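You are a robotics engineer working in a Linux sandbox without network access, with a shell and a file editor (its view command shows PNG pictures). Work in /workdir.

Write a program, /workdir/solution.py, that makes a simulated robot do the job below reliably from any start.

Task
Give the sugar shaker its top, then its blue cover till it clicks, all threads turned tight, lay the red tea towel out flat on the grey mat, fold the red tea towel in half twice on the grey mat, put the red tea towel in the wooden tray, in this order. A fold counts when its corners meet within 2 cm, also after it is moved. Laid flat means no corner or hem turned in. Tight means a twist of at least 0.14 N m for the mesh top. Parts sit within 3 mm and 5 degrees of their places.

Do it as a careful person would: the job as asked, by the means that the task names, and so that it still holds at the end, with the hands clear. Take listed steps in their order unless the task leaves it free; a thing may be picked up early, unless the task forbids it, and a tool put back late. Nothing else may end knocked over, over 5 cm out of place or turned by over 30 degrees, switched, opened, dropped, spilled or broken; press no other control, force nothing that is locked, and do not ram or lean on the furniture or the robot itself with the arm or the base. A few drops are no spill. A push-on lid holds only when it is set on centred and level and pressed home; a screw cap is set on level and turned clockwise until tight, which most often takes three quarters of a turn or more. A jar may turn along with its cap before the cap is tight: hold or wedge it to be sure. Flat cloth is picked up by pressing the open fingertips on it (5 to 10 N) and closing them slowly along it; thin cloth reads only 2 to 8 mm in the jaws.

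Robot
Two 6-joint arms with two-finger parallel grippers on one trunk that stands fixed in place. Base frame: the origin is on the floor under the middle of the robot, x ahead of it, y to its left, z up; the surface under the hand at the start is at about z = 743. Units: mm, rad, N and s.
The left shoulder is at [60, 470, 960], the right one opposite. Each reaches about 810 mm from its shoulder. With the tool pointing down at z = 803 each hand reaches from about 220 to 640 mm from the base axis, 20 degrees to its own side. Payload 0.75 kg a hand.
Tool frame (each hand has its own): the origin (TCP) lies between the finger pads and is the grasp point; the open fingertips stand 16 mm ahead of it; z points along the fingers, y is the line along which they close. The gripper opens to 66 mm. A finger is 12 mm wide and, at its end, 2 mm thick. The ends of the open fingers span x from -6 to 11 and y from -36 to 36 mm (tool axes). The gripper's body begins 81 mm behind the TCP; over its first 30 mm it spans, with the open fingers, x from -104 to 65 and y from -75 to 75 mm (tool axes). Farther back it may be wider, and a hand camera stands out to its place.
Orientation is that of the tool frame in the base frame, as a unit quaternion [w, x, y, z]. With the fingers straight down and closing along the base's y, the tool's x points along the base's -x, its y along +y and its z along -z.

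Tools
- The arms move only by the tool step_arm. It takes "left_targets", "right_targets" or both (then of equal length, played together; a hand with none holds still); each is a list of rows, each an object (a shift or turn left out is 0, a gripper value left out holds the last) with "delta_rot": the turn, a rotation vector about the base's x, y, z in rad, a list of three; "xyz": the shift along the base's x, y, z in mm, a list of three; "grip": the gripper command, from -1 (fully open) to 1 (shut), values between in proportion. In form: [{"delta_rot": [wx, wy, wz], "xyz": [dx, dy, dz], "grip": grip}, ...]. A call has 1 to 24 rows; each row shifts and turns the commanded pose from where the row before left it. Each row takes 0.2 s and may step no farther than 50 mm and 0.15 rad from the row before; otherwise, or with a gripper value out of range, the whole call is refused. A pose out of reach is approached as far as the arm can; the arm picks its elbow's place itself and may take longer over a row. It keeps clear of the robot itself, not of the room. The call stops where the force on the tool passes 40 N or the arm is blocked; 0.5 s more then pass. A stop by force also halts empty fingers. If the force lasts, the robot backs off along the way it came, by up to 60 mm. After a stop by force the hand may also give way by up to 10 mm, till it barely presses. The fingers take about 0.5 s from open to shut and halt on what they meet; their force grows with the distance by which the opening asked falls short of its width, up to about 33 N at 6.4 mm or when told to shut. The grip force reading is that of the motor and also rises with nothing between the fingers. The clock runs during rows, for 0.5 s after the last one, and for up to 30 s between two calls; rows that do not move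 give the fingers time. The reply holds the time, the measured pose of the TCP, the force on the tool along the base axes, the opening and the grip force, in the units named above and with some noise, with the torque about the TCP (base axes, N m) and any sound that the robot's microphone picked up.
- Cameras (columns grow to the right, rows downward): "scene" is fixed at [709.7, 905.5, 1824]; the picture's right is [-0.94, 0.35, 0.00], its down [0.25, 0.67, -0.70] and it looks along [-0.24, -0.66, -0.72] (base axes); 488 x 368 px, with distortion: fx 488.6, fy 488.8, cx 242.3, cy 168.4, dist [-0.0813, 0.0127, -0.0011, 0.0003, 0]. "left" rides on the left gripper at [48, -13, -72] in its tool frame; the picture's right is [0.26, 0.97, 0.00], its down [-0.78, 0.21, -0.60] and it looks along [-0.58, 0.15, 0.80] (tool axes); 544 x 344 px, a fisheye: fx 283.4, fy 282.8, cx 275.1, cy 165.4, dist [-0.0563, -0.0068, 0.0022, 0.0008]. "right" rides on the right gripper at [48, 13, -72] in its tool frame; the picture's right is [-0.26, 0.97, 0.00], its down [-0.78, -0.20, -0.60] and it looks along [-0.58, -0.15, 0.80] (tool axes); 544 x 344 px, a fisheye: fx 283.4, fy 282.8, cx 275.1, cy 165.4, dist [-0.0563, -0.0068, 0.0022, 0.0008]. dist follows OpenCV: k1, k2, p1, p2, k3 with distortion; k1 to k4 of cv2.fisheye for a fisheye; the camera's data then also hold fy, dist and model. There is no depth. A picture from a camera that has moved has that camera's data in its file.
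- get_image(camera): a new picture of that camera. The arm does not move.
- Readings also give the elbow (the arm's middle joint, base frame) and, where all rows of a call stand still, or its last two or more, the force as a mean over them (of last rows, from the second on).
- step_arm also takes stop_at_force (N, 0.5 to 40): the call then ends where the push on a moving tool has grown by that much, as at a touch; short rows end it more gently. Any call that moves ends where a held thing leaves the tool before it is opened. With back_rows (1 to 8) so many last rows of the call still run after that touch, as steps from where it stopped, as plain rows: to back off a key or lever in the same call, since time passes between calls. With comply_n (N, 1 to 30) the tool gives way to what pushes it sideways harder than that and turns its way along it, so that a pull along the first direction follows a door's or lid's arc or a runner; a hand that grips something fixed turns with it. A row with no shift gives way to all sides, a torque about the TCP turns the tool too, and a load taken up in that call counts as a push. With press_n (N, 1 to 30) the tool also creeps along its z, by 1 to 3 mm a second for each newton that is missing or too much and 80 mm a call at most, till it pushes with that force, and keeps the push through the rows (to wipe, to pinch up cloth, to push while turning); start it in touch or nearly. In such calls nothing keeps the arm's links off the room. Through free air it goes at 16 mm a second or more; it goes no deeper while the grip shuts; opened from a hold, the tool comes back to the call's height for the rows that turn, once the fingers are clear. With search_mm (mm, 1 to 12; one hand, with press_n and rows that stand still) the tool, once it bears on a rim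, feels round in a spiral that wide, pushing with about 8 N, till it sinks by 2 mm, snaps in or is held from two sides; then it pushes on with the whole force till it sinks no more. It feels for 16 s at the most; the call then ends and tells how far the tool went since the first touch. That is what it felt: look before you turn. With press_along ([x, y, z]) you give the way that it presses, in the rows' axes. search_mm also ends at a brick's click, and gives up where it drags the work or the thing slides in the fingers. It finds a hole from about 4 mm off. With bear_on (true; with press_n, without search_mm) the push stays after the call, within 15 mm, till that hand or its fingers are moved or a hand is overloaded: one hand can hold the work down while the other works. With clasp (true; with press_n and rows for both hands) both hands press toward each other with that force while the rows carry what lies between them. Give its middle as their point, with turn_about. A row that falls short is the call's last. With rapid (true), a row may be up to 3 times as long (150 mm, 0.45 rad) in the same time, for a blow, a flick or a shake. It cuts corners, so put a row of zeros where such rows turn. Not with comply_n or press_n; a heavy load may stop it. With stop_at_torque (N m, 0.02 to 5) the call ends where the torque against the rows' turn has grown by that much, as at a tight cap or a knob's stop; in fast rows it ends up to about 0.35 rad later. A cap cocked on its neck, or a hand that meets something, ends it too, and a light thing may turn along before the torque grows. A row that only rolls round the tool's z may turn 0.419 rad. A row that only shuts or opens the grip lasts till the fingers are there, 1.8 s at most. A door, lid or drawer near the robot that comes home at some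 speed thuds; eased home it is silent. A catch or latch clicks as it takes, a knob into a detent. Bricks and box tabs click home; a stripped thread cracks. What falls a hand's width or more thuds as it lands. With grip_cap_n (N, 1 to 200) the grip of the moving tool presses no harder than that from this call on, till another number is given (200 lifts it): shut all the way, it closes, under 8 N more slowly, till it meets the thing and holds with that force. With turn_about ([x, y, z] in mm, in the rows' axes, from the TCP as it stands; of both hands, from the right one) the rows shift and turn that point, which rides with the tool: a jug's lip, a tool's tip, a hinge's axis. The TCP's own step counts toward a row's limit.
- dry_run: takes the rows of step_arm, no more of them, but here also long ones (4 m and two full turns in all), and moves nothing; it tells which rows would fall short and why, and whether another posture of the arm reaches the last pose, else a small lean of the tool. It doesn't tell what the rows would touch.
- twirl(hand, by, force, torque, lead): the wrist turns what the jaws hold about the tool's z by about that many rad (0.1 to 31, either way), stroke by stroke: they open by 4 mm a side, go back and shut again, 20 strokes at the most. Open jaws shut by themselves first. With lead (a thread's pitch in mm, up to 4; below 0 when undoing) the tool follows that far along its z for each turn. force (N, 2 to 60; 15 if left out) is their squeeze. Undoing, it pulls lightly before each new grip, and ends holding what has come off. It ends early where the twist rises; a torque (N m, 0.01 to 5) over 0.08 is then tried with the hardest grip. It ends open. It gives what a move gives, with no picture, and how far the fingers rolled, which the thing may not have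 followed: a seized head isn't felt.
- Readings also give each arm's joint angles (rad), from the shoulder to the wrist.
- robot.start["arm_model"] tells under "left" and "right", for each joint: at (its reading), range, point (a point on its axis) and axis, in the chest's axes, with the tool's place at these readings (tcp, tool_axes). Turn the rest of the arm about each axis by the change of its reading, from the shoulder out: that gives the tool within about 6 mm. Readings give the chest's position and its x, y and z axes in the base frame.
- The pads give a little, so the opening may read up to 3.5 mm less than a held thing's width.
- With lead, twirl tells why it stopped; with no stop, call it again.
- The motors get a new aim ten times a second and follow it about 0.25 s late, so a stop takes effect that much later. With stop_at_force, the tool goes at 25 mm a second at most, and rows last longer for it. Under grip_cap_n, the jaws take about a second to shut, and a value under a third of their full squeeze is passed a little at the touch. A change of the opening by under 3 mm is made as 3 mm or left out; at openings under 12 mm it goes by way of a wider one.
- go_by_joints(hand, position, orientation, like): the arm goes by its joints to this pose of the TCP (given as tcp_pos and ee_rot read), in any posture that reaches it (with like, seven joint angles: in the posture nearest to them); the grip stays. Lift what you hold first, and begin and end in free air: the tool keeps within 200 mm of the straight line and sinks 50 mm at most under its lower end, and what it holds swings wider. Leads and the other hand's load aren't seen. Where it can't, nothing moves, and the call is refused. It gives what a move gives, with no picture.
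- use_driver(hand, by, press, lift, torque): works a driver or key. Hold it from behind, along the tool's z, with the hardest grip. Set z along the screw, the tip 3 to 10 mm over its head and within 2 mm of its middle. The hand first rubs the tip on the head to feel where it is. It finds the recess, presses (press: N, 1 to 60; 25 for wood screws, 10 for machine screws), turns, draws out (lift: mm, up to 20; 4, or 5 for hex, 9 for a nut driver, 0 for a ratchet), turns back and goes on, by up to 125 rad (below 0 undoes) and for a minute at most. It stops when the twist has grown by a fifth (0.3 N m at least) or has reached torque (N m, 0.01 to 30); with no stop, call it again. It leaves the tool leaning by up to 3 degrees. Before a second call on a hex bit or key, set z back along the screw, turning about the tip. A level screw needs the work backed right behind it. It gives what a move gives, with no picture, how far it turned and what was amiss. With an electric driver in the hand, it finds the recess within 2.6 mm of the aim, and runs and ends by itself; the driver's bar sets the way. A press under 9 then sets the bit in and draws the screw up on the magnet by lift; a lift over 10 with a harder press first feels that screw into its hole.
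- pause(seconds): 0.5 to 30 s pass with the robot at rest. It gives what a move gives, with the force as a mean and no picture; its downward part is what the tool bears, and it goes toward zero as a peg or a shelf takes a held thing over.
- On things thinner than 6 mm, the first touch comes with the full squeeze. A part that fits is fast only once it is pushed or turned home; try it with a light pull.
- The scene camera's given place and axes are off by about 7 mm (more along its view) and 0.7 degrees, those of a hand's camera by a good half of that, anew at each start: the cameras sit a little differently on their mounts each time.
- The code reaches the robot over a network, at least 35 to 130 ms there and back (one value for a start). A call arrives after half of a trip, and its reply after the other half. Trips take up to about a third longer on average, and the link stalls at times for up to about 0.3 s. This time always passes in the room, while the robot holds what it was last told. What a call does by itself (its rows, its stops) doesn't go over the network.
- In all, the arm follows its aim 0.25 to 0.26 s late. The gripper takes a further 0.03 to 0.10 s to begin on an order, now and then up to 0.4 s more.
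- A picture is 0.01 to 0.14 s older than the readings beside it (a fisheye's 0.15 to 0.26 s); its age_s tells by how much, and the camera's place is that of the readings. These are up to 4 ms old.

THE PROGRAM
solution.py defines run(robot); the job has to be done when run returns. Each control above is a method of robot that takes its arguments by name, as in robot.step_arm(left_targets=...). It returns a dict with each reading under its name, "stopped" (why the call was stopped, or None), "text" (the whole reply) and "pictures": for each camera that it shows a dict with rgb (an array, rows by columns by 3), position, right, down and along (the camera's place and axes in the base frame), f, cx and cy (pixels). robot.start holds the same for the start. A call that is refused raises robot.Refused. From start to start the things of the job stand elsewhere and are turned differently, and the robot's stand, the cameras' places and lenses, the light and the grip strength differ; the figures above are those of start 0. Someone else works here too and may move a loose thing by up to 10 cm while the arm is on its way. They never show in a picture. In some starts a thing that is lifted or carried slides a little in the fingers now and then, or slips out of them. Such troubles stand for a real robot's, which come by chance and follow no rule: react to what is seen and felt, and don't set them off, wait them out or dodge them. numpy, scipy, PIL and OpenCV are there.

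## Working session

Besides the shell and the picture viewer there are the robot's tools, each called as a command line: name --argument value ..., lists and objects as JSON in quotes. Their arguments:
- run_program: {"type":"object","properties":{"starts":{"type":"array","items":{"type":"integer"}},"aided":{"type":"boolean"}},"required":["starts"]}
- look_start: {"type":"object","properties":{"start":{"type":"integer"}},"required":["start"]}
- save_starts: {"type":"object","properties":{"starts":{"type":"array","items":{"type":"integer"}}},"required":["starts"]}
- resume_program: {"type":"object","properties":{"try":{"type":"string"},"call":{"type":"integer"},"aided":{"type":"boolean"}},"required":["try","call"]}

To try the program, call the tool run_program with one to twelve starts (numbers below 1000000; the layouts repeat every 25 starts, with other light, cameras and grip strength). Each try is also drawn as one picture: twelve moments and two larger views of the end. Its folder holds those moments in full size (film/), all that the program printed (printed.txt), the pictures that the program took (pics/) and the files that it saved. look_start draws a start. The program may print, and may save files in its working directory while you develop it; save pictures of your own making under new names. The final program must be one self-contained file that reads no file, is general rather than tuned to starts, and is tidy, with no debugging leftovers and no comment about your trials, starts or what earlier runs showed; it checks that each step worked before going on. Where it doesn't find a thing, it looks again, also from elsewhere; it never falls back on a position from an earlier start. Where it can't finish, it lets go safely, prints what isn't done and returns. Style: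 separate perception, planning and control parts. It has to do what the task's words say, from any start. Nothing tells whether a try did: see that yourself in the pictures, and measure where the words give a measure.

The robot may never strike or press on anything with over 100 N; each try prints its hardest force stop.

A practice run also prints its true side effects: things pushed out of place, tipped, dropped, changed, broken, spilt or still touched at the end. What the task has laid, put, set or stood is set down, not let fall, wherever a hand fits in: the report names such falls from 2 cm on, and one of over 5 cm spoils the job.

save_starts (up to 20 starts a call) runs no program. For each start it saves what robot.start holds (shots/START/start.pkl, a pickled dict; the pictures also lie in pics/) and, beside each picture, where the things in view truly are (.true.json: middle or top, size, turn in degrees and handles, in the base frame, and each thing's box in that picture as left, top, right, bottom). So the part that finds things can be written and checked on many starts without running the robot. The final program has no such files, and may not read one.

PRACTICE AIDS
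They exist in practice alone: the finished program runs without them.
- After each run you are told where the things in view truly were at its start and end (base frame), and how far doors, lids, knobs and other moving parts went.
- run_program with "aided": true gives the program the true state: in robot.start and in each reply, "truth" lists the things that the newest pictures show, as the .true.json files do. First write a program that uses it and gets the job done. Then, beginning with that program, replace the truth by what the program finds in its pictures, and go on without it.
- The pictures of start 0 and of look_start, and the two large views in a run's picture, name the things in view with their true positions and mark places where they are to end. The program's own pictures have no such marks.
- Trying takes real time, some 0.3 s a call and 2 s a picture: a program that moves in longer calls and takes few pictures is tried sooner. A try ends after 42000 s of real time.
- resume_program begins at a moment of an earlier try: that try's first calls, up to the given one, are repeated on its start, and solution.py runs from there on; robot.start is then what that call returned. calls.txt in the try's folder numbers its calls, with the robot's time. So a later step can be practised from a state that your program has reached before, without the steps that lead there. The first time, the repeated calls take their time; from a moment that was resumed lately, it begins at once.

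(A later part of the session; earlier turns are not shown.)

```bash
cd /workdir; cat src/70_spread.py
```

```text
# ======================================================================================
# Planning: spreading the towel
# ======================================================================================

HANG_POINT = np.array([390.0, 0.0, 1310.0])
HANGING_ROLL = -2.4
CATCH_Z = 860.0
FIRST_DROP = 330.0
LONGEST_DROP = 475.0
CATCH_INSET = 20.0
CORNER_OPENING = 44.0
CORNER_MARGINS = np.array([12.0, 9.0])
BEFORE_TABLE = -205.0
MAT_MARGIN = 16.0
DOG_EAR = 6.5
STRETCH_INSET = 22.0
STRETCH_FORCE = 3.0
OVERDRAW = np.array([6.0, 8.0])
OVERHANG = 42.0
FARTHEST_TOUCH = 705.0

# A hold on a corner: the angle from the tool's azimuth to the corner's bisector, how far inside the long and the short
# hem it is, and whether the cloth is pinched up into a ridge.
Hold = collections.namedtuple("Hold", "angle inset ridged")
CAUGHT = Hold(0.0, np.array([13.0, 20.0]), False)


def side_by_side(x, y, z, span, lean):
    return {hand: facing(hand, [x, y + SIDE[hand] * span / 2, z], lean) for hand in HANDS}


def hanging(hand, inward, roll, place=HANG_POINT, lean=1.4):
    """A hand that holds the towel up, rolled as far as the wrist goes so that a corner caught from below hangs unbent."""
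    roll *= 1 - 0.3 * (inward - 0.92)
    return tip_pose(place, tool_pose(np.zeros(3), -SIDE[hand] * inward, lean, -SIDE[hand] * roll))


def half_hanging(arm, roll, goal):
    """The pose half way between holding the towel from above and hanging it up, half way to the goal."""
    return hanging(arm.hand, 0.8, 0.6 * roll, (arm.tip + goal) / 2, 0.9)


def catch_lowest_corner(rig, holder, roll, drop):
    """Takes the hanging towel's lowest corner edge-on with the free hand; gives its distance from the grip."""
    catcher, grip = other(holder), HANG_POINT.copy()

    def turns(share):
        return np.radians(10 + 85 * share), np.radians(80 + 40 * share)

    def towel_frame(share):
        return frame(grip, turn(-SIDE[holder] * turns(share)[0] * UP))

    def holder_pose(share):
        return hanging(holder, turns(share)[0], roll, grip)

    def catching(share, tip, setback):
        pose = facing(catcher, carry(towel_frame(share), tip) + CATCH_INSET * UP, 1.3, turns(share)[1])
        return shifted(pose, -setback * unit(at_height(pose[:3, 2], 0)))

    def watching(share, tip, swing, distance):
        pose = facing(catcher, np.zeros(3), 0.95, turns(share)[1] + swing)
        eye = carry(towel_frame(share), tip) + 50 * UP - distance * unit(at_height(pose[:3, 2], 0))
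        return shifted(pose, eye - carry(pose, rig.calibration.seats[catcher][:3, 3]))

    def sightings(tip, stations, distance):
        """Looks from stations (share of the turn, swing round the tip); gives the tip and the sheet's heading."""
        eyes, guesses, widths = [], [], []
        for share, swing in stations:
            for further, aside in ((0.0, 0.0), (50.0, 0.0), (30.0, 40.0), (30.0, -40.0)):
                aim = at_height(np.clip(tip, -70, 70), np.clip(tip[2] - further, -LONGEST_DROP - 15, -200))
                view = watching(share, aim, swing, distance + further) @ frame([0.0, aside, 0.0])
                carry_cloth(rig, {holder: holder_pose(share), catcher: view}, [holder], rest=6)
                camera, to_towel = rig.look(catcher, hide_arms=False), inverse(towel_frame(share))
                found = lowest_tip(camera, at_height(carry(towel_frame(share), aim), grip[2]))
                if found is not None:
                    eyes.append(carry(to_towel, camera.position))
                    guesses.append(carry(to_towel, found[0]))
                    widths.append(found[1] / length(found[0] - camera.position))
                    tip = meeting_point(eyes, guesses)
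                    break
        if len(eyes) < 2 or length(tip[:2]) > 200 or not 150 < -tip[2] < LONGEST_DROP + 50:
            raise Failure("the hanging towel's lowest corner was not seen")
        return tip, sheet_heading([heading(tip - eye) for eye in eyes], np.array(widths) * length(tip - np.array(eyes)))

    rig.hold_still([catcher], [OPEN])
    tip, sheet = sightings(-drop * UP, [(share, 0.0) for share in (0.9, 0.5, 0.1)], 270.0)
    edge_on = min(np.linspace(0, 1, 21), key=lambda share: abs(np.sin(SIDE[holder] * sum(turns(share)) - sheet)))
    crosswise = np.clip(edge_on + (0.6 if edge_on < 0.5 else -0.6), 0, 1)
    grip[2] = np.clip(CATCH_Z - tip[2], grip[2] - 100, grip[2])
    for share in (edge_on, edge_on, crosswise, crosswise):
        while share > 0.5 and not rig.arms[catcher].reaches(watching(share, tip, 0.0, 230.0)):
            share -= 0.05
        swing = 0.38 if share < 0.42 and rig.arms[catcher].reaches(watching(share, tip, 0.38, 250.0)) else -0.38
        carry_cloth(rig, {holder: holder_pose(share), catcher: watching(share, tip, swing, 250.0)}, [holder], rest=4)
        tip = sightings(tip, [(share, swing), (share, 0.0)], 230.0)[0]
        rig.move({catcher: catching(share, tip, 110.0)})
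        rig.settle({catcher: [catching(share, tip, 70.0), catching(share, tip, -18.0)]}, tolerance=4.0, speed=120.0)
        rig.hold_still([catcher], [SHUT, None, None])
        if holds_cloth(rig.arms[catcher]):
            rig.arms[catcher].hold = CAUGHT
            return length(tip)
        rig.hold_still([catcher], [OPEN])
        rig.move({catcher: catching(share, tip, 110.0)})
    raise Failure("the hanging towel's lowest corner was missed")


def bring_level(rig, holder, roll, span):
    """Brings both hands, each with its corner, to the same height."""
    catcher, level = other(holder), side_by_side(HANG_POINT[0], 0.0, 1100.0, 0.75 * span, 0.3)
    carry_cloth(rig, through({holder: half_hanging(rig.arms[holder], roll, level[holder][:3, 3]),
                              catcher: blend(rig.arms[catcher].pose, level[catcher], 0.5)}, level), HANDS)


def hand_over(rig, holder, roll):
    """Leaves the towel to the other hand, which hangs it up."""
    taker, aside = other(holder), facing(holder, [HANG_POINT[0], SIDE[holder] * 300, 1080], 0.6)
    rig.hold_still([holder], [OPEN])
    carry_cloth(rig, {holder: aside}, [taker])
    carry_cloth(rig, {taker: [half_hanging(rig.arms[taker], roll, HANG_POINT), hanging(taker, 1.5, roll)]}, [taker])


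def holding_corner(arm, tip, inward):
    """The pose in which a held corner points along a level direction into the towel."""
    return arm.leaned(tip, tool_pose(np.zeros(3), heading(inward) - arm.hold.angle))


def pinch_corners(rig, end, corners):
    """Pinches corners of the far (end 1) or near (-1) long hem along that hem, while the inner fingers stay put."""
    poses, shifts = {}, {}
    for hand, corner in corners.items():
        hem, side = (level_direction(heading(corner.inward) + sign * end * SIDE[hand] * np.pi / 4) for sign in (1, -1))
        shifts[hand] = CORNER_OPENING / 2 * hem
        poses[hand] = pinch_pose(rig.arms[hand], corner.tip + (CORNER_MARGINS @ [side, hem] + shifts[hand])[:2], heading(hem))
    if not pinch(rig, poses, CORNER_OPENING, shifts=shifts):
        return False
    for hand, corner in corners.items():
        azimuth = heading(poses[hand][:3, 1]) - np.pi / 2
        rig.arms[hand].hold = Hold(heading(corner.inward) - azimuth, CORNER_MARGINS + [2.0, CORNER_OPENING], True)
    return True


def take_corner(rig, hand, corner, ends=(1, 1, 1)):
    """Pinches a corner after a close look at it; the ends say along which of its hems each try closes."""
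    for end in ends:
        corner = ClothMap(look_down(rig, {hand: corner.tip + 30 * corner.inward}, 200.0)).corner(corner.tip, corner.inward)
        if pinch_corners(rig, end, {hand: corner}):
            return
    raise Failure("the fingers closed without the towel")


def take_by_middle(rig, cloth):
    hand = nearest_hand(rig, cloth.centre)
    retire(rig, [other(hand)])
    if not pinch(rig, {hand: pinch_inside(cloth, rig.arms[hand], 44.0)}, 44.0):
        raise Failure("the fingers closed without the towel")
    return hand, FIRST_DROP


def take_by_corner(rig, cloth):
    hand, corner = min(itertools.product(HANDS, cloth.corners().values()),
                       key=lambda pair: 2 * pair[1].bluntness + ((rig.arms[pair[0]].distance(pair[1].tip) - 420) / 50) ** 2)
    retire(rig, [other(hand)])
    take_corner(rig, hand, corner, (1, -1, 1))
    return hand, LONGEST_DROP


def lift_towel(rig, cloth):
    """Picks the towel up, a heap by its middle and else by a corner, and hangs it up; gives the hand and the drop."""
    hand = nearest_hand(rig, cloth.centre)
    retire(rig, [other(hand)])
    cloth = ClothMap(cloth.cameras + look_twice(rig, hand, cloth.centre, 320.0), MAT_Z + 10)
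    if cloth.share < 0.04:
        raise Failure("the towel is not where it was seen")
    first, second = (take_by_middle, take_by_corner) if cloth.share < 0.48 else (take_by_corner, take_by_middle)
    try:
        hand, drop = first(rig, cloth)
    except Failure:
        hand, drop = second(rig, cloth)
    arm = rig.arms[hand]
    carry_cloth(rig, {hand: [lifted(rig, [hand], 130.0)[hand],
                             facing(hand, at_height((arm.tip + HANG_POINT) / 2, 1150.0), 1.0, 1.2),
                             hanging(hand, 1.5, 0.0)]}, [hand])
    return hand, drop


def lay_diagonal(rig, span):
    """Draws the towel by its taut diagonal onto the mat, so that both free corners show; the hands keep hold."""
    x, y = rig.calibration.mat[0] - MAT_SIZE[0] / 2 + MAT_MARGIN, max(rig.calibration.mat[1], 0.0)

    def station(x, height):
        return {hand: holding_corner(arm, [x, y + SIDE[hand] * (span - 4) / 2, MAT_Z + height], [0, -SIDE[hand]])
                for hand, arm in rig.arms.items()}

    carry_cloth(rig, through(station(450.0, 320.0), station(600.0, 275.0)), HANDS, rest=2)
    carry_cloth(rig, through(station(570.0, 235.0), station(x + 60, 40.0), station(x, 14.0)), HANDS, speed=140.0, rest=2)


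def flaps(camera, grips):
    """Of a towel doubled between two grips: the free end of each hand's long hem, and how surely its flap is on top."""
    long, short = TOWEL_SIZE[::-1] ** 2 / length(TOWEL_SIZE)
    ends, scores = {}, dict.fromkeys(HANDS, 0.0)
    for hand in HANDS:
        along = unit(grips[other(hand)] - grips[hand])
        across = SIDE[hand] * np.array([-along[1], along[0]])
        held = grips[hand] - CATCH_INSET * along
        try:
            ends[hand] = ClothMap([camera]).corner(held + long * along + 0.92 * np.sqrt(long * short) * across,
                                                   -across - 0.2 * along, 90.0)
        except Failure:
            continue
        hem = ends[hand].tip - held
        scores[hand] = stripes_along(camera, held + 0.28 * hem, held + 0.68 * hem, -SIDE[hand] * unit([-hem[1], hem[0]]))
    return ends, scores


def take_upper_flap(rig, favoured):
    """Moves one hand from the laid diagonal to the free corner on top; gives the other hand and whether it worked."""
    grips = {hand: arm.tip[:2] for hand, arm in rig.arms.items()}
    scores = flaps(rig.look("scene"), grips)[1]
    keeper = max(HANDS, key=lambda hand: scores[hand] + 0.1 * (hand == favoured))
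    free = other(keeper)
    let_go(rig, [free], 44.0)
    ends, scores = flaps(look_down(rig, {free: (grips[free] + grips[keeper]) / 2 + [110.0, 0.0]}, 300.0)[0], grips)
    if keeper not in ends or scores[keeper] < max(scores[free], 0.2):
        return keeper, False
    take_corner(rig, free, ends[keeper])
    return keeper, TOWEL_SIZE[0] < length(rig.arms[keeper].tip - rig.arms[free].tip) < TOWEL_SIZE[1]


def take_long_hem(rig, holder, drop):
    """Changes hands at the hanging towel's lowest corner till a diagonal is held, and from it gets a long hem."""
    roll, favoured = 0.0, None
    for count in range(7):
        span = catch_lowest_corner(rig, holder, roll, drop)
        bring_level(rig, holder, roll, span)
        holder = other(holder)
        if count and span > TOWEL_SIZE[1] + 30:
            lay_diagonal(rig, min(span, LONGEST_DROP) - CATCH_INSET)
            holder, taken = take_upper_flap(rig, favoured)
            if taken:
                return
            favoured = other(holder)
            carry_cloth(rig, lifted(rig, [holder], 200.0), [holder])
        roll, drop = HANGING_ROLL, LONGEST_DROP
        hand_over(rig, other(holder), roll)
    raise Failure("no long hem of the towel was caught")


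def towel_place(rig):
    """The frame of the spread towel's middle: on the mat, as near to the robot's middle as its margin lets it."""
    slack, mat = (MAT_SIZE - TOWEL_SIZE) / 2 - MAT_MARGIN, mat_frame(rig.calibration.mat)
    return mat @ frame([-slack[0], np.clip(-mat[1, 3], -slack[1], slack[1]), 0.0])


def lay_by_hem(rig, end):
    """Hangs the towel up by the held hem and draws it out flat: by the far hem over the table's edge, or by the near one."""
    place, finish = towel_place(rig), end * TOWEL_SIZE[0] / 2

    def station(x, height):
        return {hand: holding_corner(arm, carry(place, [x - end * arm.hold.inset[0],
                                                        SIDE[hand] * (TOWEL_SIZE[1] / 2 - arm.hold.inset[1]), height]),
                                     [-end, -SIDE[hand]])
                for hand, arm in rig.arms.items()}

    carry_cloth(rig, through(lifted(rig, HANDS, 70.0), station(-20.0, 230.0), station(-20.0, 310.0)), HANDS)
    if end > 0:
        route = [(BEFORE_TABLE + 12, 300.0), (BEFORE_TABLE + 12, 70.0), (BEFORE_TABLE + 120, 50.0)]
    else:
        route = [(min(220.0, 650.0 - place[0, 3]), 285.0), (125.0, 245.0), (40.0, 185.0)]
    carry_cloth(rig, through(*[station(*point) for point in route + [(finish - 30 * end, 35.0), (finish, 12.0)]]), HANDS,
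                speed=140.0)
    rig.settle(station(finish, 12.0), tolerance=3.0, speed=60.0)
    rig.move(station(finish, 4.0), speed=60.0)
    rig.hold_still(HANDS, [grip_for(12.0)])
    slide_fingers(rig, {hand: arm.hold.ridged * SIDE[hand] * CORNER_OPENING / 2 * place[:3, 1] for hand, arm in rig.arms.items()},
                  12.0, CORNER_OPENING + 4, 2.0, 8)
    rig.move(lifted(rig, HANDS, 80.0), speed=120.0)


def find_towel(rig):
    """A rough map of the towel: by the scene camera, or else by the hands' cameras."""
    retire(rig, HANDS)
    for y in (None, 420.0, 200.0):
        cameras = ([rig.look("scene")] if y is None else
                   look_down(rig, {hand: np.array([470.0, SIDE[hand] * y]) for hand in HANDS}, 380.0))
        try:
            cloth = ClothMap(cameras, MAT_Z + 15)
        except Failure:
            continue
        if cloth.share > 0.07:
            return cloth
    raise Failure("the red towel was not found")


def survey(rig, place, *stations):
    """Maps the towel from above; each station gives a point of the place's frame for each hand that looks."""
    rise(rig, list(stations[0]), 860.0)
    return ClothMap([camera for station in stations for camera in
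                     look_down(rig, {hand: carry(place, [*point, 0.0]) for hand, point in station.items()}, 230.0)])


def bluntest(corners):
    return max(corner.bluntness for corner in corners.values())


def lies_flat(rig, cloth, corners):
    """Whether the towel fills its whole rectangle, and that on the mat."""
    place, miss = fit_rectangle(corners, TOWEL_SIZE)
    tips = carry(inverse(mat_frame(rig.calibration.mat)), [at_height(corner.tip, MAT_Z) for corner in corners.values()])
    return (miss < 7.5 and bluntest(corners) < DOG_EAR and cloth.dent(place, TOWEL_SIZE) < 10
            and np.all(np.abs(tips[:, :2]) < MAT_SIZE / 2 + 12))


def hem_flaws(corners):
    """For both long hems: how much is missing of their length and of their corners."""
    return {end: abs(size - TOWEL_SIZE[1]) + 2 * max(corners[end, hand].bluntness for hand in HANDS)
            for end, size in zip((1, -1), side_lengths(corners)[1])}


def draw_over_edges(rig, corners):
    """Slides the towel past each edge of the mat and back, so that the edge catches and opens what is tucked under."""
    place, mat = fit_rectangle(corners, TOWEL_SIZE)[0], mat_frame(rig.calibration.mat)
    points = {hand: carry(place, [0.0, 0.3 * SIDE[hand] * TOWEL_SIZE[1], 3.0]) for hand in HANDS}
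    tips, trips = np.array([at_height(corner.tip, MAT_Z) for corner in corners.values()]), []
    for axis, sign in itertools.product((0, 1), (1, -1)):
        way = sign * mat[:3, axis]
        hindmost = max(np.sort(tips @ way)[2] - OVERHANG, *(point @ way + 8 for point in points.values()))
        steps = [step for step in np.arange(0.0, mat[:3, 3] @ way + MAT_SIZE[axis] / 2 - hindmost, 2.0)
                 if all(arm.distance(points[hand] + step * way) < FARTHEST_TOUCH for hand, arm in rig.arms.items())]
        trips.append(max(steps, default=0.0) * way)
    poses = {hand: upright(arm, points[hand]) for hand, arm in rig.arms.items()}
    for trip in trips + [np.zeros(3)]:
        poses = {hand: arm.leaned(points[hand] + trip, poses[hand]) for hand, arm in rig.arms.items()}
    touch_down(rig, poses, 0.0, STRETCH_FORCE)
    for trip, sign in itertools.product(trips, (1, -1)):
        slide_fingers(rig, dict.fromkeys(HANDS, sign * trip), 0.0, 0.0, STRETCH_FORCE, 12)
    rig.move(lifted(rig, HANDS, 80.0), speed=120.0)


def stretch_diagonal(rig, corners):
    """Draws the ends of the slacker diagonal apart under the fingertips."""
    end = min((1, -1), key=lambda end: length(corners[end, "left"].tip - corners[-end, "right"].tip))
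    place, poses, shifts = blend(fit_rectangle(corners, TOWEL_SIZE)[0], towel_place(rig), 0.25), {}, {}
    for hand, arm in rig.arms.items():
        corner, signs = corners[end * SIDE[hand], hand], np.array([end, 1.0]) * SIDE[hand]
        point = at_height(corner.tip + STRETCH_INSET * corner.inward, MAT_Z + 3)
        poses[hand] = arm.leaned(point, upright(arm, point))
        shifts[hand] = carry(place, [*signs * (TOWEL_SIZE / 2 + OVERDRAW), 0.0]) - at_height(corner.tip, MAT_Z)
    touch_down(rig, poses, 0.0, STRETCH_FORCE)
    slide_fingers(rig, shifts, 0.0, 0.0, STRETCH_FORCE)
    rig.move(lifted(rig, HANDS, 80.0), speed=120.0)


def smooth_towel(rig):
    """Opens and stretches the towel, or lays it anew by its better hem, till it is flat; gives its map."""
    end, lays, remedies = 1, 0, []
    while True:
        cloth = survey(rig, towel_place(rig), *({hand: (x, SIDE[hand] * y) for hand in HANDS} for x, y in ((115, 185), (-125, 165))))
        if cloth.share < 0.75:
            raise Failure("the towel did not open")
        corners = cloth.corners()
        if lies_flat(rig, cloth, corners):
            return cloth
        shortfall = np.max(TOWEL_SIZE - np.min(side_lengths(corners), axis=1))
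        turned_in = bluntest(corners) >= DOG_EAR or shortfall > (11 if remedies else 22)
        if len(remedies) < 5 and fit_rectangle(corners, TOWEL_SIZE)[1] < 52:
            remedies.append(draw_over_edges if turned_in and draw_over_edges not in remedies[-1:] else stretch_diagonal)
            remedies[-1](rig, corners)
            continue
        flaws = hem_flaws(corners)
        end = end if flaws[end] + 8 < flaws[-end] else -end
        if lays == 3 or flaws[end] > 45:
            raise Failure("the towel did not come to lie flat")
        lays, remedies = lays + 1, []
        if pinch_corners(rig, end, {hand: corners[end, hand] for hand in HANDS}):
            lay_by_hem(rig, end)


def spread_towel(rig):
    """Lays the towel out flat on the mat; gives its map."""
    take_long_hem(rig, *lift_towel(rig, find_towel(rig)))
    lay_by_hem(rig, 1)
    return smooth_towel(rig)


def put_towel_down(rig):
    """Lays the towel on the mat if a hand holds it up, lets go and takes the hands away."""
    idle, arm = sorted(rig.arms.values(), key=lambda arm: (holds_cloth(arm), arm.opening < THICKEST_GRIP, arm.tip[2]))
    hand, place = arm.hand, towel_place(rig)
    rig.hold_still([idle.hand], [OPEN])
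    retire(rig, [idle.hand])
    if arm.opening < THICKEST_GRIP and arm.tip[2] > MAT_Z + 30:
        rise(rig, [hand], 1100.0)
        rig.roll(hand, -arm.joints[5])
        route = [at_height(place[:3, 3] * [0.9, 0, 0], 1100.0), carry(place, [0.0, SIDE[hand] * 160, 15.0])]
        rig.move({hand: [arm.leaned(point, upright(arm, point)) for point in route]}, speed=170.0)
    rig.hold_still([hand], [OPEN])
    retire(rig, HANDS)
```

```bash
cd /workdir; cat src/20_cloth_vision.py; cat dev/harness.py dev/hooks.py dev/hooks2.py dev/full.py dev/x9.py dev/n4.py dev/n5.py dev/st.sh
```

```text
# ======================================================================================
# Perception: the towel
# ======================================================================================

def redness(camera):
    """How far each pixel's hue lies toward the towel's red; about 0 for the table, the mat and the wood."""
    red, green, blue = np.log(cv2.GaussianBlur(camera.rgb, (0, 0), 0.7) + 10.0).transpose(2, 0, 1)
    hue = red + blue - 2 * green
    plain = (np.abs(hue) < 0.09) & (green > np.log(80.0))
    hue = hue - (np.median(hue[plain]) if plain.any() else 0.0)
    return np.where((red > green + 0.05) & (red > np.log(45.0)), hue, 0.0).astype(np.float32)


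Corner = collections.namedtuple("Corner", "tip inward bluntness")


class ClothMap:
    """The towel's footprint; nearer cameras count far more."""

    STEP = 1.5

    def __init__(self, cameras, z=MAT_Z + 2):
        self.cameras, self.grid = cameras, Grid(TABLE_AREA, self.STEP)
        points = np.dstack([self.grid.xy, np.full(self.grid.xy.shape[:2], z)])
        votes = np.zeros(points.shape[:2])
        for camera in cameras:
            pixels, nearness = camera.project(points), (200 / length(points - camera.position)) ** 6
            valid, hue = camera.sees(pixels), sample(redness(camera), pixels)
            red = cv2.morphologyEx((hue > 0.1).astype(np.uint8), cv2.MORPH_OPEN, disc(1)) & valid
            cloth = cv2.morphologyEx(red, cv2.MORPH_CLOSE, disc(20))
            votes += cv2.erode(valid.astype(np.uint8), disc(3)) * nearness * (2.0 * cloth - 1)
        contours = cv2.findContours((votes > 0).astype(np.uint8), cv2.RETR_EXTERNAL, cv2.CHAIN_APPROX_NONE)[0]
        if not contours:
            raise Failure("the red towel is not in sight")
        contour = max(contours, key=cv2.contourArea)
        self.mask = cv2.drawContours(np.zeros(votes.shape, np.uint8), [contour], 0, 1, -1)
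        beside_bare = cv2.dilate((votes < 0).astype(np.uint8), disc(2))[contour[:, 0, 1], contour[:, 0, 0]] > 0
        self.outline = self.grid.place(contour[beside_bare, 0])
        self.share = self.mask.sum() * self.STEP ** 2 / TOWEL_SIZE.prod()
        self.depths = cv2.distanceTransform(self.mask, cv2.DIST_L2, 5) * self.STEP

    @property
    def centre(self):
        return self.grid.xy[self.mask > 0].mean(0)

    def depth(self, points):
        """How far inside the footprint these points lie."""
        return sample(self.depths, self.grid.cell(points))

    def dent(self, place, size):
        """How far the outline reaches into a rectangle at the most."""
        inside = np.abs((self.outline - place[:2, 3]) @ place[:2, :2])
        return np.min(size / 2 - inside, axis=1).max()

    def corner(self, near, inward, within=70.0):
        """The outline's tip near a point, the direction that halves it, and how much it lacks of a square corner."""
        close = self.outline[length(self.outline - near[:2]) < within]
        if len(close) < 20:
            raise Failure("a corner of the towel is not where it was expected")
        inward = unit(inward[:2])
        for _ in range(3):
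            reach = close @ inward
            tip = close[reach < reach.min() + 2].mean(0)
            offsets = self.outline - tip
            ring, side = np.abs(length(offsets) - 50) < 25, offsets @ [-inward[1], inward[0]]
            hems = [offsets[ring & (sign * side > 0)].astype(np.float32) for sign in (1, -1)]
            if min(map(len, hems)) < 10:
                break
            lines = np.array([cv2.fitLine(hem, cv2.DIST_HUBER, 0, 0.01, 0.01).reshape(2, 2) for hem in hems])
            inward = unit(np.sign(np.sum(lines[:, 0] * lines[:, 1], 1)) @ lines[:, 0] + 0.01 * inward)
        reach = close @ inward
        return Corner(tip, inward, np.ptp(close[reach < reach.min() + 6] @ [-inward[1], inward[0]]) / 2 - 6)

    def corners(self):
        """The four corners, by end (1 is far from the robot, -1 near) and by the hand on whose side they lie."""
        box = cv2.boxPoints(cv2.minAreaRect(self.grid.xy[self.mask > 0].astype(np.float32)))
        corners = {}
        for end, hand in itertools.product((1, -1), HANDS):
            index = np.argmax((box - box.mean(0)) @ [end / np.ptp(box[:, 0]), SIDE[hand] / np.ptp(box[:, 1])])
            sides = unit(box[[index - 1, index - 3]] - box[index])
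            nearest = self.outline[np.argmin(length(self.outline - box[index]))]
            corners[end, hand] = self.corner(nearest, sides.sum(0), 70.0)
        return corners


def fit_rectangle(corners, size):
    """The frame of the rectangle of this size that fits four corners best, and how far one lies off its place at the most."""
    tips = np.array([at_height(corner.tip, MAT_Z) for corner in corners.values()])
    ideal = np.array([[end * size[0] / 2, SIDE[hand] * size[1] / 2, 0.0] for end, hand in corners])
    place = frame(tips.mean(0), turn(np.arctan2(np.cross(ideal, tips)[:, 2].sum(), np.sum(ideal * tips)) * UP))
    return place, length(carry(place, ideal) - tips).max()


def side_lengths(corners):
    """Of four corners: the lengths of the two sides that lead away from the robot, and of the two others."""
    return (np.array([length(corners[1, hand].tip - corners[-1, hand].tip) for hand in HANDS]),
            np.array([length(corners[end, "left"].tip - corners[end, "right"].tip) for end in (1, -1)]))


def stripes_along(camera, start, end, inward):
    """The share of the pattern's contrast, in a band inside a hem, that stays the same along that hem."""
    shade, best = np.log(camera.rgb[..., 1] + 10), 0.0
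    for slant in np.linspace(-12, 12, 7):
        line = np.linspace(start - slant * inward, end + slant * inward, 60)
        band = line[:, None] + np.arange(8.0, 66.0, 2.0)[:, None] * inward
        pixels = camera.project(np.dstack([band, np.full(band.shape[:2], MAT_Z + 5)]))
        values, valid = sample(shade, pixels), camera.sees(pixels)
        if valid.mean() > 0.5:
            values = (values - values[valid].mean()) * valid
            best = max(best, np.var(values.mean(0)) / (np.var(values) + 1e-9) / valid.mean())
    return best


def plaid_phase(cloth, corner, z):
    """How far a crossing of the plaid's stripes lies from a corner's tip along both hems, and the stripes' directions."""
    camera = min(cloth.cameras, key=lambda camera: length(camera.position[:2] - corner.tip))
    depths, fits = np.mgrid[14.0:92.0, 14.0:92.0].reshape(2, -1).T, []
    angles = 2 * np.pi * depths / PLAID_PERIOD
    waves = np.c_[np.sin(angles), np.cos(angles), np.ones(len(depths))]
    for twist in np.radians(np.arange(-16, 17, 2)):
        axes = turn((heading(corner.inward) - np.pi / 4 + twist) * UP)[:, :2].T
        pixels = camera.project(at_height(corner.tip, z) + depths[None] @ axes)
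        red, green, _ = np.log(sample(camera.rgb, pixels)[0] + 10).T
        weights = camera.sees(pixels)[0] * np.exp(-(length(depths - 42) / 42) ** 2)
        terms = np.linalg.lstsq(waves * weights[:, None], (green - red) * weights, rcond=None)[0]
        misfit = length((waves @ terms - green + red) * weights) / (length(weights) + 1e-9)
        fits.append((misfit, np.arctan2(terms[:2], terms[2:4]) * PLAID_PERIOD / (2 * np.pi), axes[:, :2]))
    return min(fits, key=lambda fit: fit[0])[1:]


def stacked_tips(cloth, stack, z, top_phase):
    """The corners that show in a stack from above: the uppermost by its plaid, and those that stick out under it."""
    phase, axes = plaid_phase(cloth, stack, z)
    close = cloth.outline[length(cloth.outline - stack.tip) < 50]
    return np.array([stack.tip + ((phase - top_phase + 11) % PLAID_PERIOD - 11) @ axes]
                    + [close[np.argmin(close @ level_direction(heading(stack.inward) + side)[:2])] for side in (-0.4, 0, 0.4)])


def crease_across(camera, corner):
    """How clearly a dark line runs across a corner of two layers, as where the upper one's tip is tucked under."""
    axes = turn((heading(corner.inward) - np.pi / 4) * UP)[:, :2].T
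    points = at_height(corner.tip, MAT_Z + 3) + np.mgrid[-1:31:0.5, -1:31:0.5].transpose(1, 2, 0) @ axes
    shade = cv2.GaussianBlur(np.log(sample(camera.rgb, camera.project(points))[..., 0] + 10), (0, 0), 1.5)
    return cv2.filter2D(cv2.Sobel(shade, -1, 1, 1), -1, np.eye(13)[::-1].copy())[12:-12, 12:-12].max()


def relief(cameras, points):
    """How high the plaid lies over a raster of points: where its pictures from several places agree best."""
    def blurred(values, width):
        return cv2.GaussianBlur(values.astype(np.float32), (0, 0), width)

    shades = [blurred(np.log((camera.rgb[..., 0] + 10) / (camera.rgb[..., 1] + 10)), 0.7) for camera in cameras]
    heights, scores = np.arange(-6.0, 32.0), []
    for height in heights:
        views = []
        for camera, shade in zip(cameras, shades):
            pixels = camera.project(points + height * UP)
            values, valid = sample(shade, pixels), camera.sees(pixels)
            views.append(((values - blurred(values * valid, 3) / (blurred(valid, 3) + 1e-3)) * valid, valid))
        sums = np.sum([(blurred(one * two, 5), np.sqrt(blurred(one ** 2 * in_two, 5) * blurred(two ** 2 * in_one, 5)))
                       for (one, in_one), (two, in_two) in itertools.combinations(views, 2)], axis=0)
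        scores.append((sums[0] / (sums[1] + 1e-4)).ravel())
    return heights[0] + peak_offsets(np.transpose(scores))[0].reshape(points.shape[:2])


def lump_height(cameras, tips, z):
    """How far a packet bulges on average near the last of its four tips, as it does over a corner that is turned in."""
    hems = unit(sorted(tips[1:3] - tips[3], key=length))
    points = at_height(tips[3], z) + np.mgrid[0:120:1.5, 0:120:1.5].transpose(1, 2, 0) @ np.pad(hems, ((0, 0), (0, 1)))
    heights = relief(cameras, points)[4:, 4:]
    return heights[:66, :46].mean() - np.percentile(heights, 25)


def lowest_tip(camera, grip):
    """A guess at the lowest point of the towel that hangs from the grip and its width just above, or None."""
    step, across = 1.5, unit(np.cross(grip - camera.position, UP))
    drop, side = np.meshgrid(np.arange(0.0, grip[2] - MAT_Z, step), np.arange(-180.0, 180.0, step), indexing="ij")
    points = grip + side[..., None] * across - drop[..., None] * UP
    pixels = camera.project(points)
    valid = camera.sees(pixels)
    red = cv2.morphologyEx((valid & (sample(redness(camera), pixels) > 0.1)).astype(np.uint8), cv2.MORPH_OPEN,
                           np.ones((3, 1), np.uint8))
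    _, labels, stats, _ = cv2.connectedComponentsWithStats(cv2.morphologyEx(red, cv2.MORPH_CLOSE, disc(5)))
    towel = (labels > 0) & (stats[labels, cv2.CC_STAT_AREA] > 400)
    if not towel.any():
        return None
    rows, columns = np.nonzero(towel)
    row, column = rows.max(), int(np.median(columns[rows >= rows.max() - 1]))
    if row + 5 > len(valid) or not valid[row:row + 5, max(column - 4, 0):column + 5].all():
        return None
    _, parts = cv2.connectedComponents(towel[max(row - 17, 0):row + 1].astype(np.uint8))
    own = parts[-1][towel[row]][0]
    return points[row, column], step * np.sum(parts[0] == own)


def meeting_point(eyes, guesses):
    """The point nearest to the lines of sight from the eyes through the guesses, as low as the lowest line passes."""
    eyes, guesses = np.array(eyes), np.array(guesses)
    rays, distances = unit(guesses - eyes), length(guesses - eyes)
    weights = (np.eye(3) - 0.999 * rays[:, :, None] * rays[:, None]) / distances[:, None, None] ** 2
    point = np.linalg.solve(weights.sum(0), np.einsum("nij,nj->i", weights, guesses))
    return at_height(point, np.min(eyes[:, 2] + rays[:, 2] * length(point - eyes)))


def sheet_heading(headings, widths):
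    """The heading of an upright sheet that looks this wide along these headings."""
    candidates = np.radians(np.arange(0.0, 180.0, 3.0))
    shown = np.abs(np.sin(np.array(headings) - candidates[:, None]))
    return candidates[np.argmax(shown @ widths / length(shown))]


# ======================================================================================
# Perception: the tray
# ======================================================================================

def spot_tray(cameras, step):
    """The frame of the middle of the tray's floor, with x along its length, or None."""
    grid = Grid(TABLE_AREA, step)
    votes = np.zeros(grid.xy.shape[:2])
    for camera in cameras:
        colours, valid = grid.view(camera, TRAY_RIM_Z)
        red, green, blue = np.log((colours + 5) / table_white(camera)).transpose(2, 0, 1)
        wood = (green - blue > 0.15) & (red - green > 0.05) & (red - green < 1.5 * (green - blue)) & (red > -1.5)
        red_cloth = ((red + blue - 2 * green > 0.2) & (red - green > 0.3)).astype(np.uint8)
        covered = cv2.morphologyEx(cv2.morphologyEx(red_cloth, cv2.MORPH_OPEN, disc(1)), cv2.MORPH_CLOSE, disc(13 / step))
        votes += valid * np.where(covered, 0.3, 2.0 * wood - 1)
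    votes = np.clip(votes, -1, 1)
    x, y, angle, score = best_rectangle(grid, votes, -votes, TRAY_SIZE, 15.0, np.radians(np.arange(-44, 45, 2)))
    return frame([x, y, TRAY_FLOOR_Z], turn(angle * UP)) if score > 0.4 else None

# ---------------------------------------------------------------- development harness
import pickle, time, traceback, os, sys
np.set_printoptions(precision=1, suppress=True, linewidth=200)
LOOKS = []
LOGF = open('log.txt', 'w')
STATE = {'truth': None, 'calls': 0, 't': 0.0}
def print(*a): note('>> PRINT', *a)
def note(*a):
    LOGF.write(' '.join(map(str, (f"[{STATE['calls']} {STATE['t']:.0f}s]", *a))) + '\n'); LOGF.flush()
def thing(name):
    return [t for t in STATE['truth'] if t['name'] == name][0]
def brief():
    out = []
    for t in STATE['truth'] or []:
        if t['name'] == 'red tea towel':
            out.append(f"towel own {np.array(t['own_corners']).astype(int).tolist()} top {t['top_z']} open {t['lies_open']}")
        elif t['name'] in ('shaker can', 'mesh top', 'blue cover'):
            out.append(f"{t['name'].split()[1]} {np.array(t['centre']).astype(int).tolist()} y{t['yaw']:.0f} t{t['tilt']}")
    return ' | '.join(out)
class Spy:
    def __init__(self, robot):
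        self._r = robot; self.start = robot.start; self.Refused = robot.Refused
        STATE['truth'] = robot.start.get('truth')
    def __getattr__(self, name):
        f = getattr(self._r, name)
        def call(**kw):
            t0 = time.time()
            r = f(**kw)
            STATE['calls'] += 1; STATE['t'] = r.get('time_s', STATE['t'])
            if r.get('truth'):
                old = {t['name']: t for t in STATE['truth'] or []}; old.update({t['name']: t for t in r['truth']}); STATE['truth'] = list(old.values())
            if name != 'get_image':
                extra = [l for l in r['text'].split('\n') if not l.startswith(('time_s', 'left_', 'right_', 'chest', 'left joints', 'right joints'))]
                opts = {k: v for k, v in kw.items() if not k.endswith('targets')}
                hands = [h for h in HANDS if h + '_targets' in kw or kw.get('hand') == h or name == 'pause']
                note('   .', name, opts or '', [len(kw[k]) for k in kw if k.endswith('targets')], f'{time.time()-t0:.1f}s', *[f"{h[0]} p{r[h+'_tcp_pos']} F{r[h+'_wrist_force']} M{r[h+'_moment']} w{r[h+'_grip_width']} g{r[h+'_grasp_force']}" for h in hands if h+'_tcp_pos' in r], *extra, r['stopped'] and 'STOP:' + r['stopped'] or '')
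            return r
        return call
def caller():
    f = sys._getframe(2)
    while f.f_code.co_name.startswith('<') or f.f_code.co_name in ('look_down', 'look_twice', 'g'): f = f.f_back
    return f.f_code.co_name
_look = Rig.look
def _logged_look(self, name, **kw):
    c = _look(self, name, **kw)
    d = copy.copy(c).__dict__.copy(); d['rgb'] = cv2.imencode('.jpg', c.rgb.astype(np.uint8)[..., ::-1], [1, 96, cv2.IMWRITE_JPEG_SAMPLING_FACTOR, cv2.IMWRITE_JPEG_SAMPLING_FACTOR_444])[1]; d['clear'] = cv2.imencode('.png', (c.clear > 0.5).astype(np.uint8))[1]
    LOOKS.append(dict(name=name, cam=d, truth=STATE['truth'], call=STATE['calls'], tag=STATE.get('tag') or caller(), mat=self.calibration.mat.copy(),
                      poses={h: a.pose for h, a in self.arms.items()}, opening={h: a.opening for h, a in self.arms.items()}))
    note('look', len(LOOKS) - 1, name, LOOKS[-1]['tag'], brief())
    return c
Rig.look = _logged_look
def snap(rig, tag, *names):
    STATE['tag'] = tag
    out = [rig.look(n) for n in names]
    STATE['tag'] = ''
    return out
def save_cal(rig):
    c = rig.calibration
    pickle.dump(dict(start={k: v for k, v in rig.robot.start.items() if k != 'pictures'} | {'pictures': {k: dict(v) for k, v in rig.robot.start['pictures'].items()}},
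                     offsets=c.offsets, mounts=c.mounts, mat=c.mat), open('cal.pkl', 'wb'))
    note('cal', c.mat, c.offsets['left'] * 1000, c.offsets['right'] * 1000, c.mounts['left'][:3], c.mounts['right'][:3])
def resumed(robot, folder):
    d = pickle.load(open(f'/workdir/runs/{folder}/cal.pkl', 'rb'))
    robot.start = d['start']; rig = Rig(robot); c = rig.calibration
    c.offsets, c.mounts, c.mat = d['offsets'], d['mounts'], d['mat']
    r = rig.pause()
    for a in rig.arms.values():
        a.force = np.array(r[a.hand + '_wrist_force'])
        _, axes, points = a.chain.links(a.joints)
        a.lead = np.clip(-np.array([0.008, 0.0125, 0.009, 0, 0.02, 0]) * np.r_[np.cross(axes[:3], points[4] - points[:3]) @ a.force / 1000, axes[3:] @ a.moment], -0.025, 0.025)
    save_cal(rig)
    return rig
def run(robot):
    try:
        experiment(Spy(robot))
    except BaseException as e:
        note(traceback.format_exc()); sys.stdout.write('EXC ' + repr(e)[:200] + '\n')
    finally:
        pickle.dump(LOOKS, open('looks.pkl', 'wb'))
def variant():
    import re
    return int(re.search(r'start(\d+)', os.getcwd()).group(1))
RIG = []
def to_cal(points):
    m = thing('grey mat'); true = frame(m['top'], turn(np.radians(m['yaw'] + 90) * UP))
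    return carry(mat_frame(RIG[-1].calibration.mat) @ inverse(true), points)
_init = Rig.__init__
def _kept(self, robot): _init(self, robot); RIG.append(self)
Rig.__init__ = _kept
def corners():
    return to_cal(np.array(thing('red tea towel')['own_corners'], float))
def cs(): return corners().astype(int).tolist()
def hook(name, after=None):
    f = globals()[name]
    def g(*a, **k):
        try:
            r = f(*a, **k)
        except Failure as e:
            note('>> <', name, 'FAILED', e); raise
        note('>> <', name, after(r, *a) if after else '')
        return r
    globals()[name] = g
def grips(rig, look=True):
    if look and STATE['truth']: snap(rig, 'truth', 'scene')
    out = []
    for h, a in rig.arms.items():
        if a.opening < 30:
            d = length(corners() - a.tip) if STATE['truth'] else np.zeros(1)
            out.append(f"{h[0]}:w{a.opening} tip{a.tip.astype(int)} c{d.argmin()}@{d.min():.0f}")
    return ' '.join(out)
def run_number():
    import re
    return int(re.search(r'/(\d+)_[^/]*$', os.getcwd()).group(1))
def tell(rig, tag, *cams):
    snap(rig, tag, *(cams or ('scene',)))
    t = thing('red tea towel')
    note('>>', tag, cs(), 'top', t['top_z'], 'open', t['lies_open'], grips(rig, False))
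def named_corners():
    c = corners(); m = c.mean(0)
    return {(f, h): int(np.argmax((c - m)[:, 0] * (1 if f == 'far' else -1) + (c - m)[:, 1] * SIDE[h])) for f in ('far', 'near') for h in HANDS}
V = open('/workdir/dev/variant').read().split()
def spread4():
    c = corners(); return max(length(a - b) for a in c for b in c).round(1)
def pairs():
    c = corners(); return (c[0] - c[1]).round().tolist(), (c[3] - c[2]).round().tolist()
def sides():
    c = corners(); return length(c - np.roll(c, -1, 0)).round().astype(int).tolist()
def finger_pose(point, axes, opening):
    s = -np.sign(axes[2, 1]) or 1.0
    return frame(np.asarray(point, float) - axes[:3, :3] @ (TIP + [0, s * opening / 2, 0]), axes[:3, :3])
hook("pinch", lambda r, rig, poses, *a: f"{r} aim {[carry(p, TIP).astype(int) for p in poses.values() if p is not None]} lean {[round(float(np.arccos(-p[2,2])),2) for p in poses.values() if p is not None]} {grips(rig)}")
hook('catch_lowest_corner', lambda r, rig, *a: f"span {r:.0f} {grips(rig)}")
hook('stretch_diagonal'); hook('draw_over_edges')
hook('lay_by_hem', lambda r, rig, end: end)
def ctext(c): return [(k.tip.round().astype(int).tolist(), round(float(k.bluntness))) for k in c.values()]
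def truth_line():
    if not STATE['truth']: return ''
    t = thing('red tea towel'); return f"TRUE {cs()} {sides()} top {t['top_z']} open {t['lies_open']} spread {spread4()}"
_corners = ClothMap.corners
def _logged_corners(self):
    c = _corners(self)
    place, miss = fit_rectangle(c, TOWEL_SIZE)
    extra = f"miss {miss:.0f} dent {self.dent(place, TOWEL_SIZE):.0f}" if self.share > 0.7 else ''
    note('>> SURVEY', extra, [round(float(k.bluntness)) for k in c.values()], [x.round().tolist() for x in side_lengths(c)], truth_line()); return c
ClothMap.corners = _logged_corners
hook('flaps', lambda r, cam, *a: f"{ {h: round(float(v), 2) for h, v in r[1].items()} }")
hook('smooth_towel', lambda r, *a: 'FLAT' if r else 'gave up')
hook('fold_lengthwise', lambda r, rig, *a: (STATE['truth'] and snap(rig, 'strip', 'scene'), 'STRIP ' + truth_line())[1])
hook('pin_end', lambda r, rig, *a: (STATE['truth'] and snap(rig, 'pin', 'left'), str(rig.arms['left'].tip.round()) + truth_line())[1])
hook('shovel_corner', lambda r, rig, *a: (STATE['truth'] and snap(rig, 'shovel', 'right'), f"w{rig.arms['right'].opening} " + truth_line())[1])
hook('find_tray', lambda r, rig, *a: f"{r[:2, 3]} {np.degrees(heading(r[:3, 0])):.0f}" + (f" true {to_cal(np.array(thing('wooden tray')['centre'], float))[:2]} {thing('wooden tray')['yaw'] + 90:.0f}" if STATE['truth'] else ''))
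hook('check_tray', lambda *a: 'DONE')
hook('put_towel_down')
_note = Rig.note
def _limited(self, reply):
    if STATE['t'] > LIMIT: raise KeyboardInterrupt('time')
    return _note(self, reply)
Rig.note = _limited
hook('stacked_tips', lambda r, *a: f"GAP {length(r[:, None] - r).max():.0f} true {spread4() if STATE['truth'] else ''}")
LIMIT = 2000
_calibrate = calibrate
def calibrate(rig): _calibrate(rig); save_cal(rig)
for _n in ('move_part', 'screw_on_top', 'click_on_cover', 'assemble_shaker'): hook(_n)
hook('screwing_stroke', lambda r, rig, hand, seat: f"{r[1]} j5 {rig.arms[hand].joints[5]:.2f} M {rig.arms[hand].moment[2]}")
exec(open('/workdir/src/90_run.py').read().replace('def run(', 'def experiment('))
LIMIT = 800
def experiment(robot):
    rig = Rig(robot); calibrate(rig); save_cal(rig)
    persist(rig, lambda count: fold_and_store(rig), 12, put_towel_down)
    retire(rig, HANDS)
LIMIT = 1e9
BASE = [(-25, 130, -3), (10, 105, -3), (45, 72, 2), (65, 55, 6), (77, 45, 9)]
def swing_trials(rig, variants):
    arm = rig.arms["right"]
    start, goal = (at_height(rig.arms[hand].tip, MAT_Z) for hand in ("right", "left"))
    pivot = frame((start + goal) / 2, turn((heading(goal - start) - np.pi / 2) * UP))
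    pivot = shifted(pivot, -CREASE_DEPTH * pivot[:3, 0])
    radius = length(goal - start) / 2
    release_crease(rig, "left", -pivot[:3, 0])
    radii = [radius, pin_end(rig, pivot, radius)]
    def station(angle, height, beyond, lean=0.0, yaw=0.0, tilt=0.0):
        azimuth = heading(pivot[:3, 0]) + np.radians(angle)
        side, reach = np.clip(-(angle + 40) / 45, -1, 1), np.interp(angle, (0, 75), radii) + beyond
        tip = (pivot[:3, 3] + np.sqrt(reach ** 2 - height ** 2) * level_direction(azimuth)
               + side * CREASE_DEPTH * level_direction(azimuth + np.pi / 2) + height * UP)
        return {arm.hand: gripping(arm, tip, azimuth + yaw, tilt - 0.4 * np.clip(angle / 60, 0, 1), SWING_LEAN + lean)}
    carry_cloth(rig, through(*[station(*p) for p in SWING[0][:3]]), [arm.hand], speed=110.0)
    for name, route, speed in variants:
        try: poses = through(*[station(*p) for p in route])
        except Failure: note('>> SW', name, 'no reach'); continue
        carry_cloth(rig, poses, [arm.hand], speed=speed, rest=2)
        snap(rig, name, 'scene'); c = corners()
        F = turn(np.radians(route[-1][0] - 88.6) * UP); q = (carry(inverse(pivot), c[RIGHT]) @ F)[:, :2] - carry(inverse(pivot), c[[k for k in range(4) if k not in RIGHT]]).mean(0)[:2]
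        note('>> SW', name, 'outer', q[0].round(), 'inner', q[1].round(), 'diff', (q[1] - q[0]).round())
        carry_cloth(rig, through(*[station(*p) for p in ((60, 100, -3), (20, 135, -3), (-40, 140, -3), (-88, 135, -3), (-90, 100, -3), (-88, 135, -3), (-60, 140, -3))]), [arm.hand], speed=150.0, rest=2)
def with_(route, **k):
    return [(*p, *[k.get(n, 0.0) * np.clip((p[1] - 45) / 60, 0, 1) for n in ('lean', 'yaw', 'tilt')]) for p in route]
RIGHT = [0, 1]
EARLY = [(-45, 125, -3), (-10, 90, -3), (25, 65, 0), (65, 48, 6), (77, 45, 9)]
LATE = [(-25, 140, -3), (5, 135, -3), (35, 110, -1), (60, 72, 4), (77, 45, 9)]
STEEP = [(-25, 130, -3), (0, 105, -3), (20, 50, 0), (45, 35, 2), (65, 35, 6), (77, 45, 9)]
VARS = [('base', BASE, 110), ('fast', BASE, 240), ('lean+', with_(BASE, lean=0.5), 110), ('early', EARLY, 110), ('late', LATE, 110), ('steep', STEEP, 110),
        ('base', BASE, 110), ('yaw+', with_(BASE, yaw=0.6), 110), ('yaw-', with_(BASE, yaw=-0.6), 110), ('tilt-', with_(BASE, tilt=-0.5), 110), ('lean-', with_(BASE, lean=-0.4), 110), ('base', BASE, 110)]
def experiment(robot):
    swing_trials(resumed(robot, '086_start%d' % variant()), VARS)
#!/bin/bash
cd /workdir/dev
python3 laystat.py $1; python3 foldstat.py $1; timeout 500 python3 tuckstat.py $1 2>&1 | cut -c1-700; grep -h PRINT ../runs/$1*/log.txt | sed 's/.*PRINT//' | sort | uniq -c
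```

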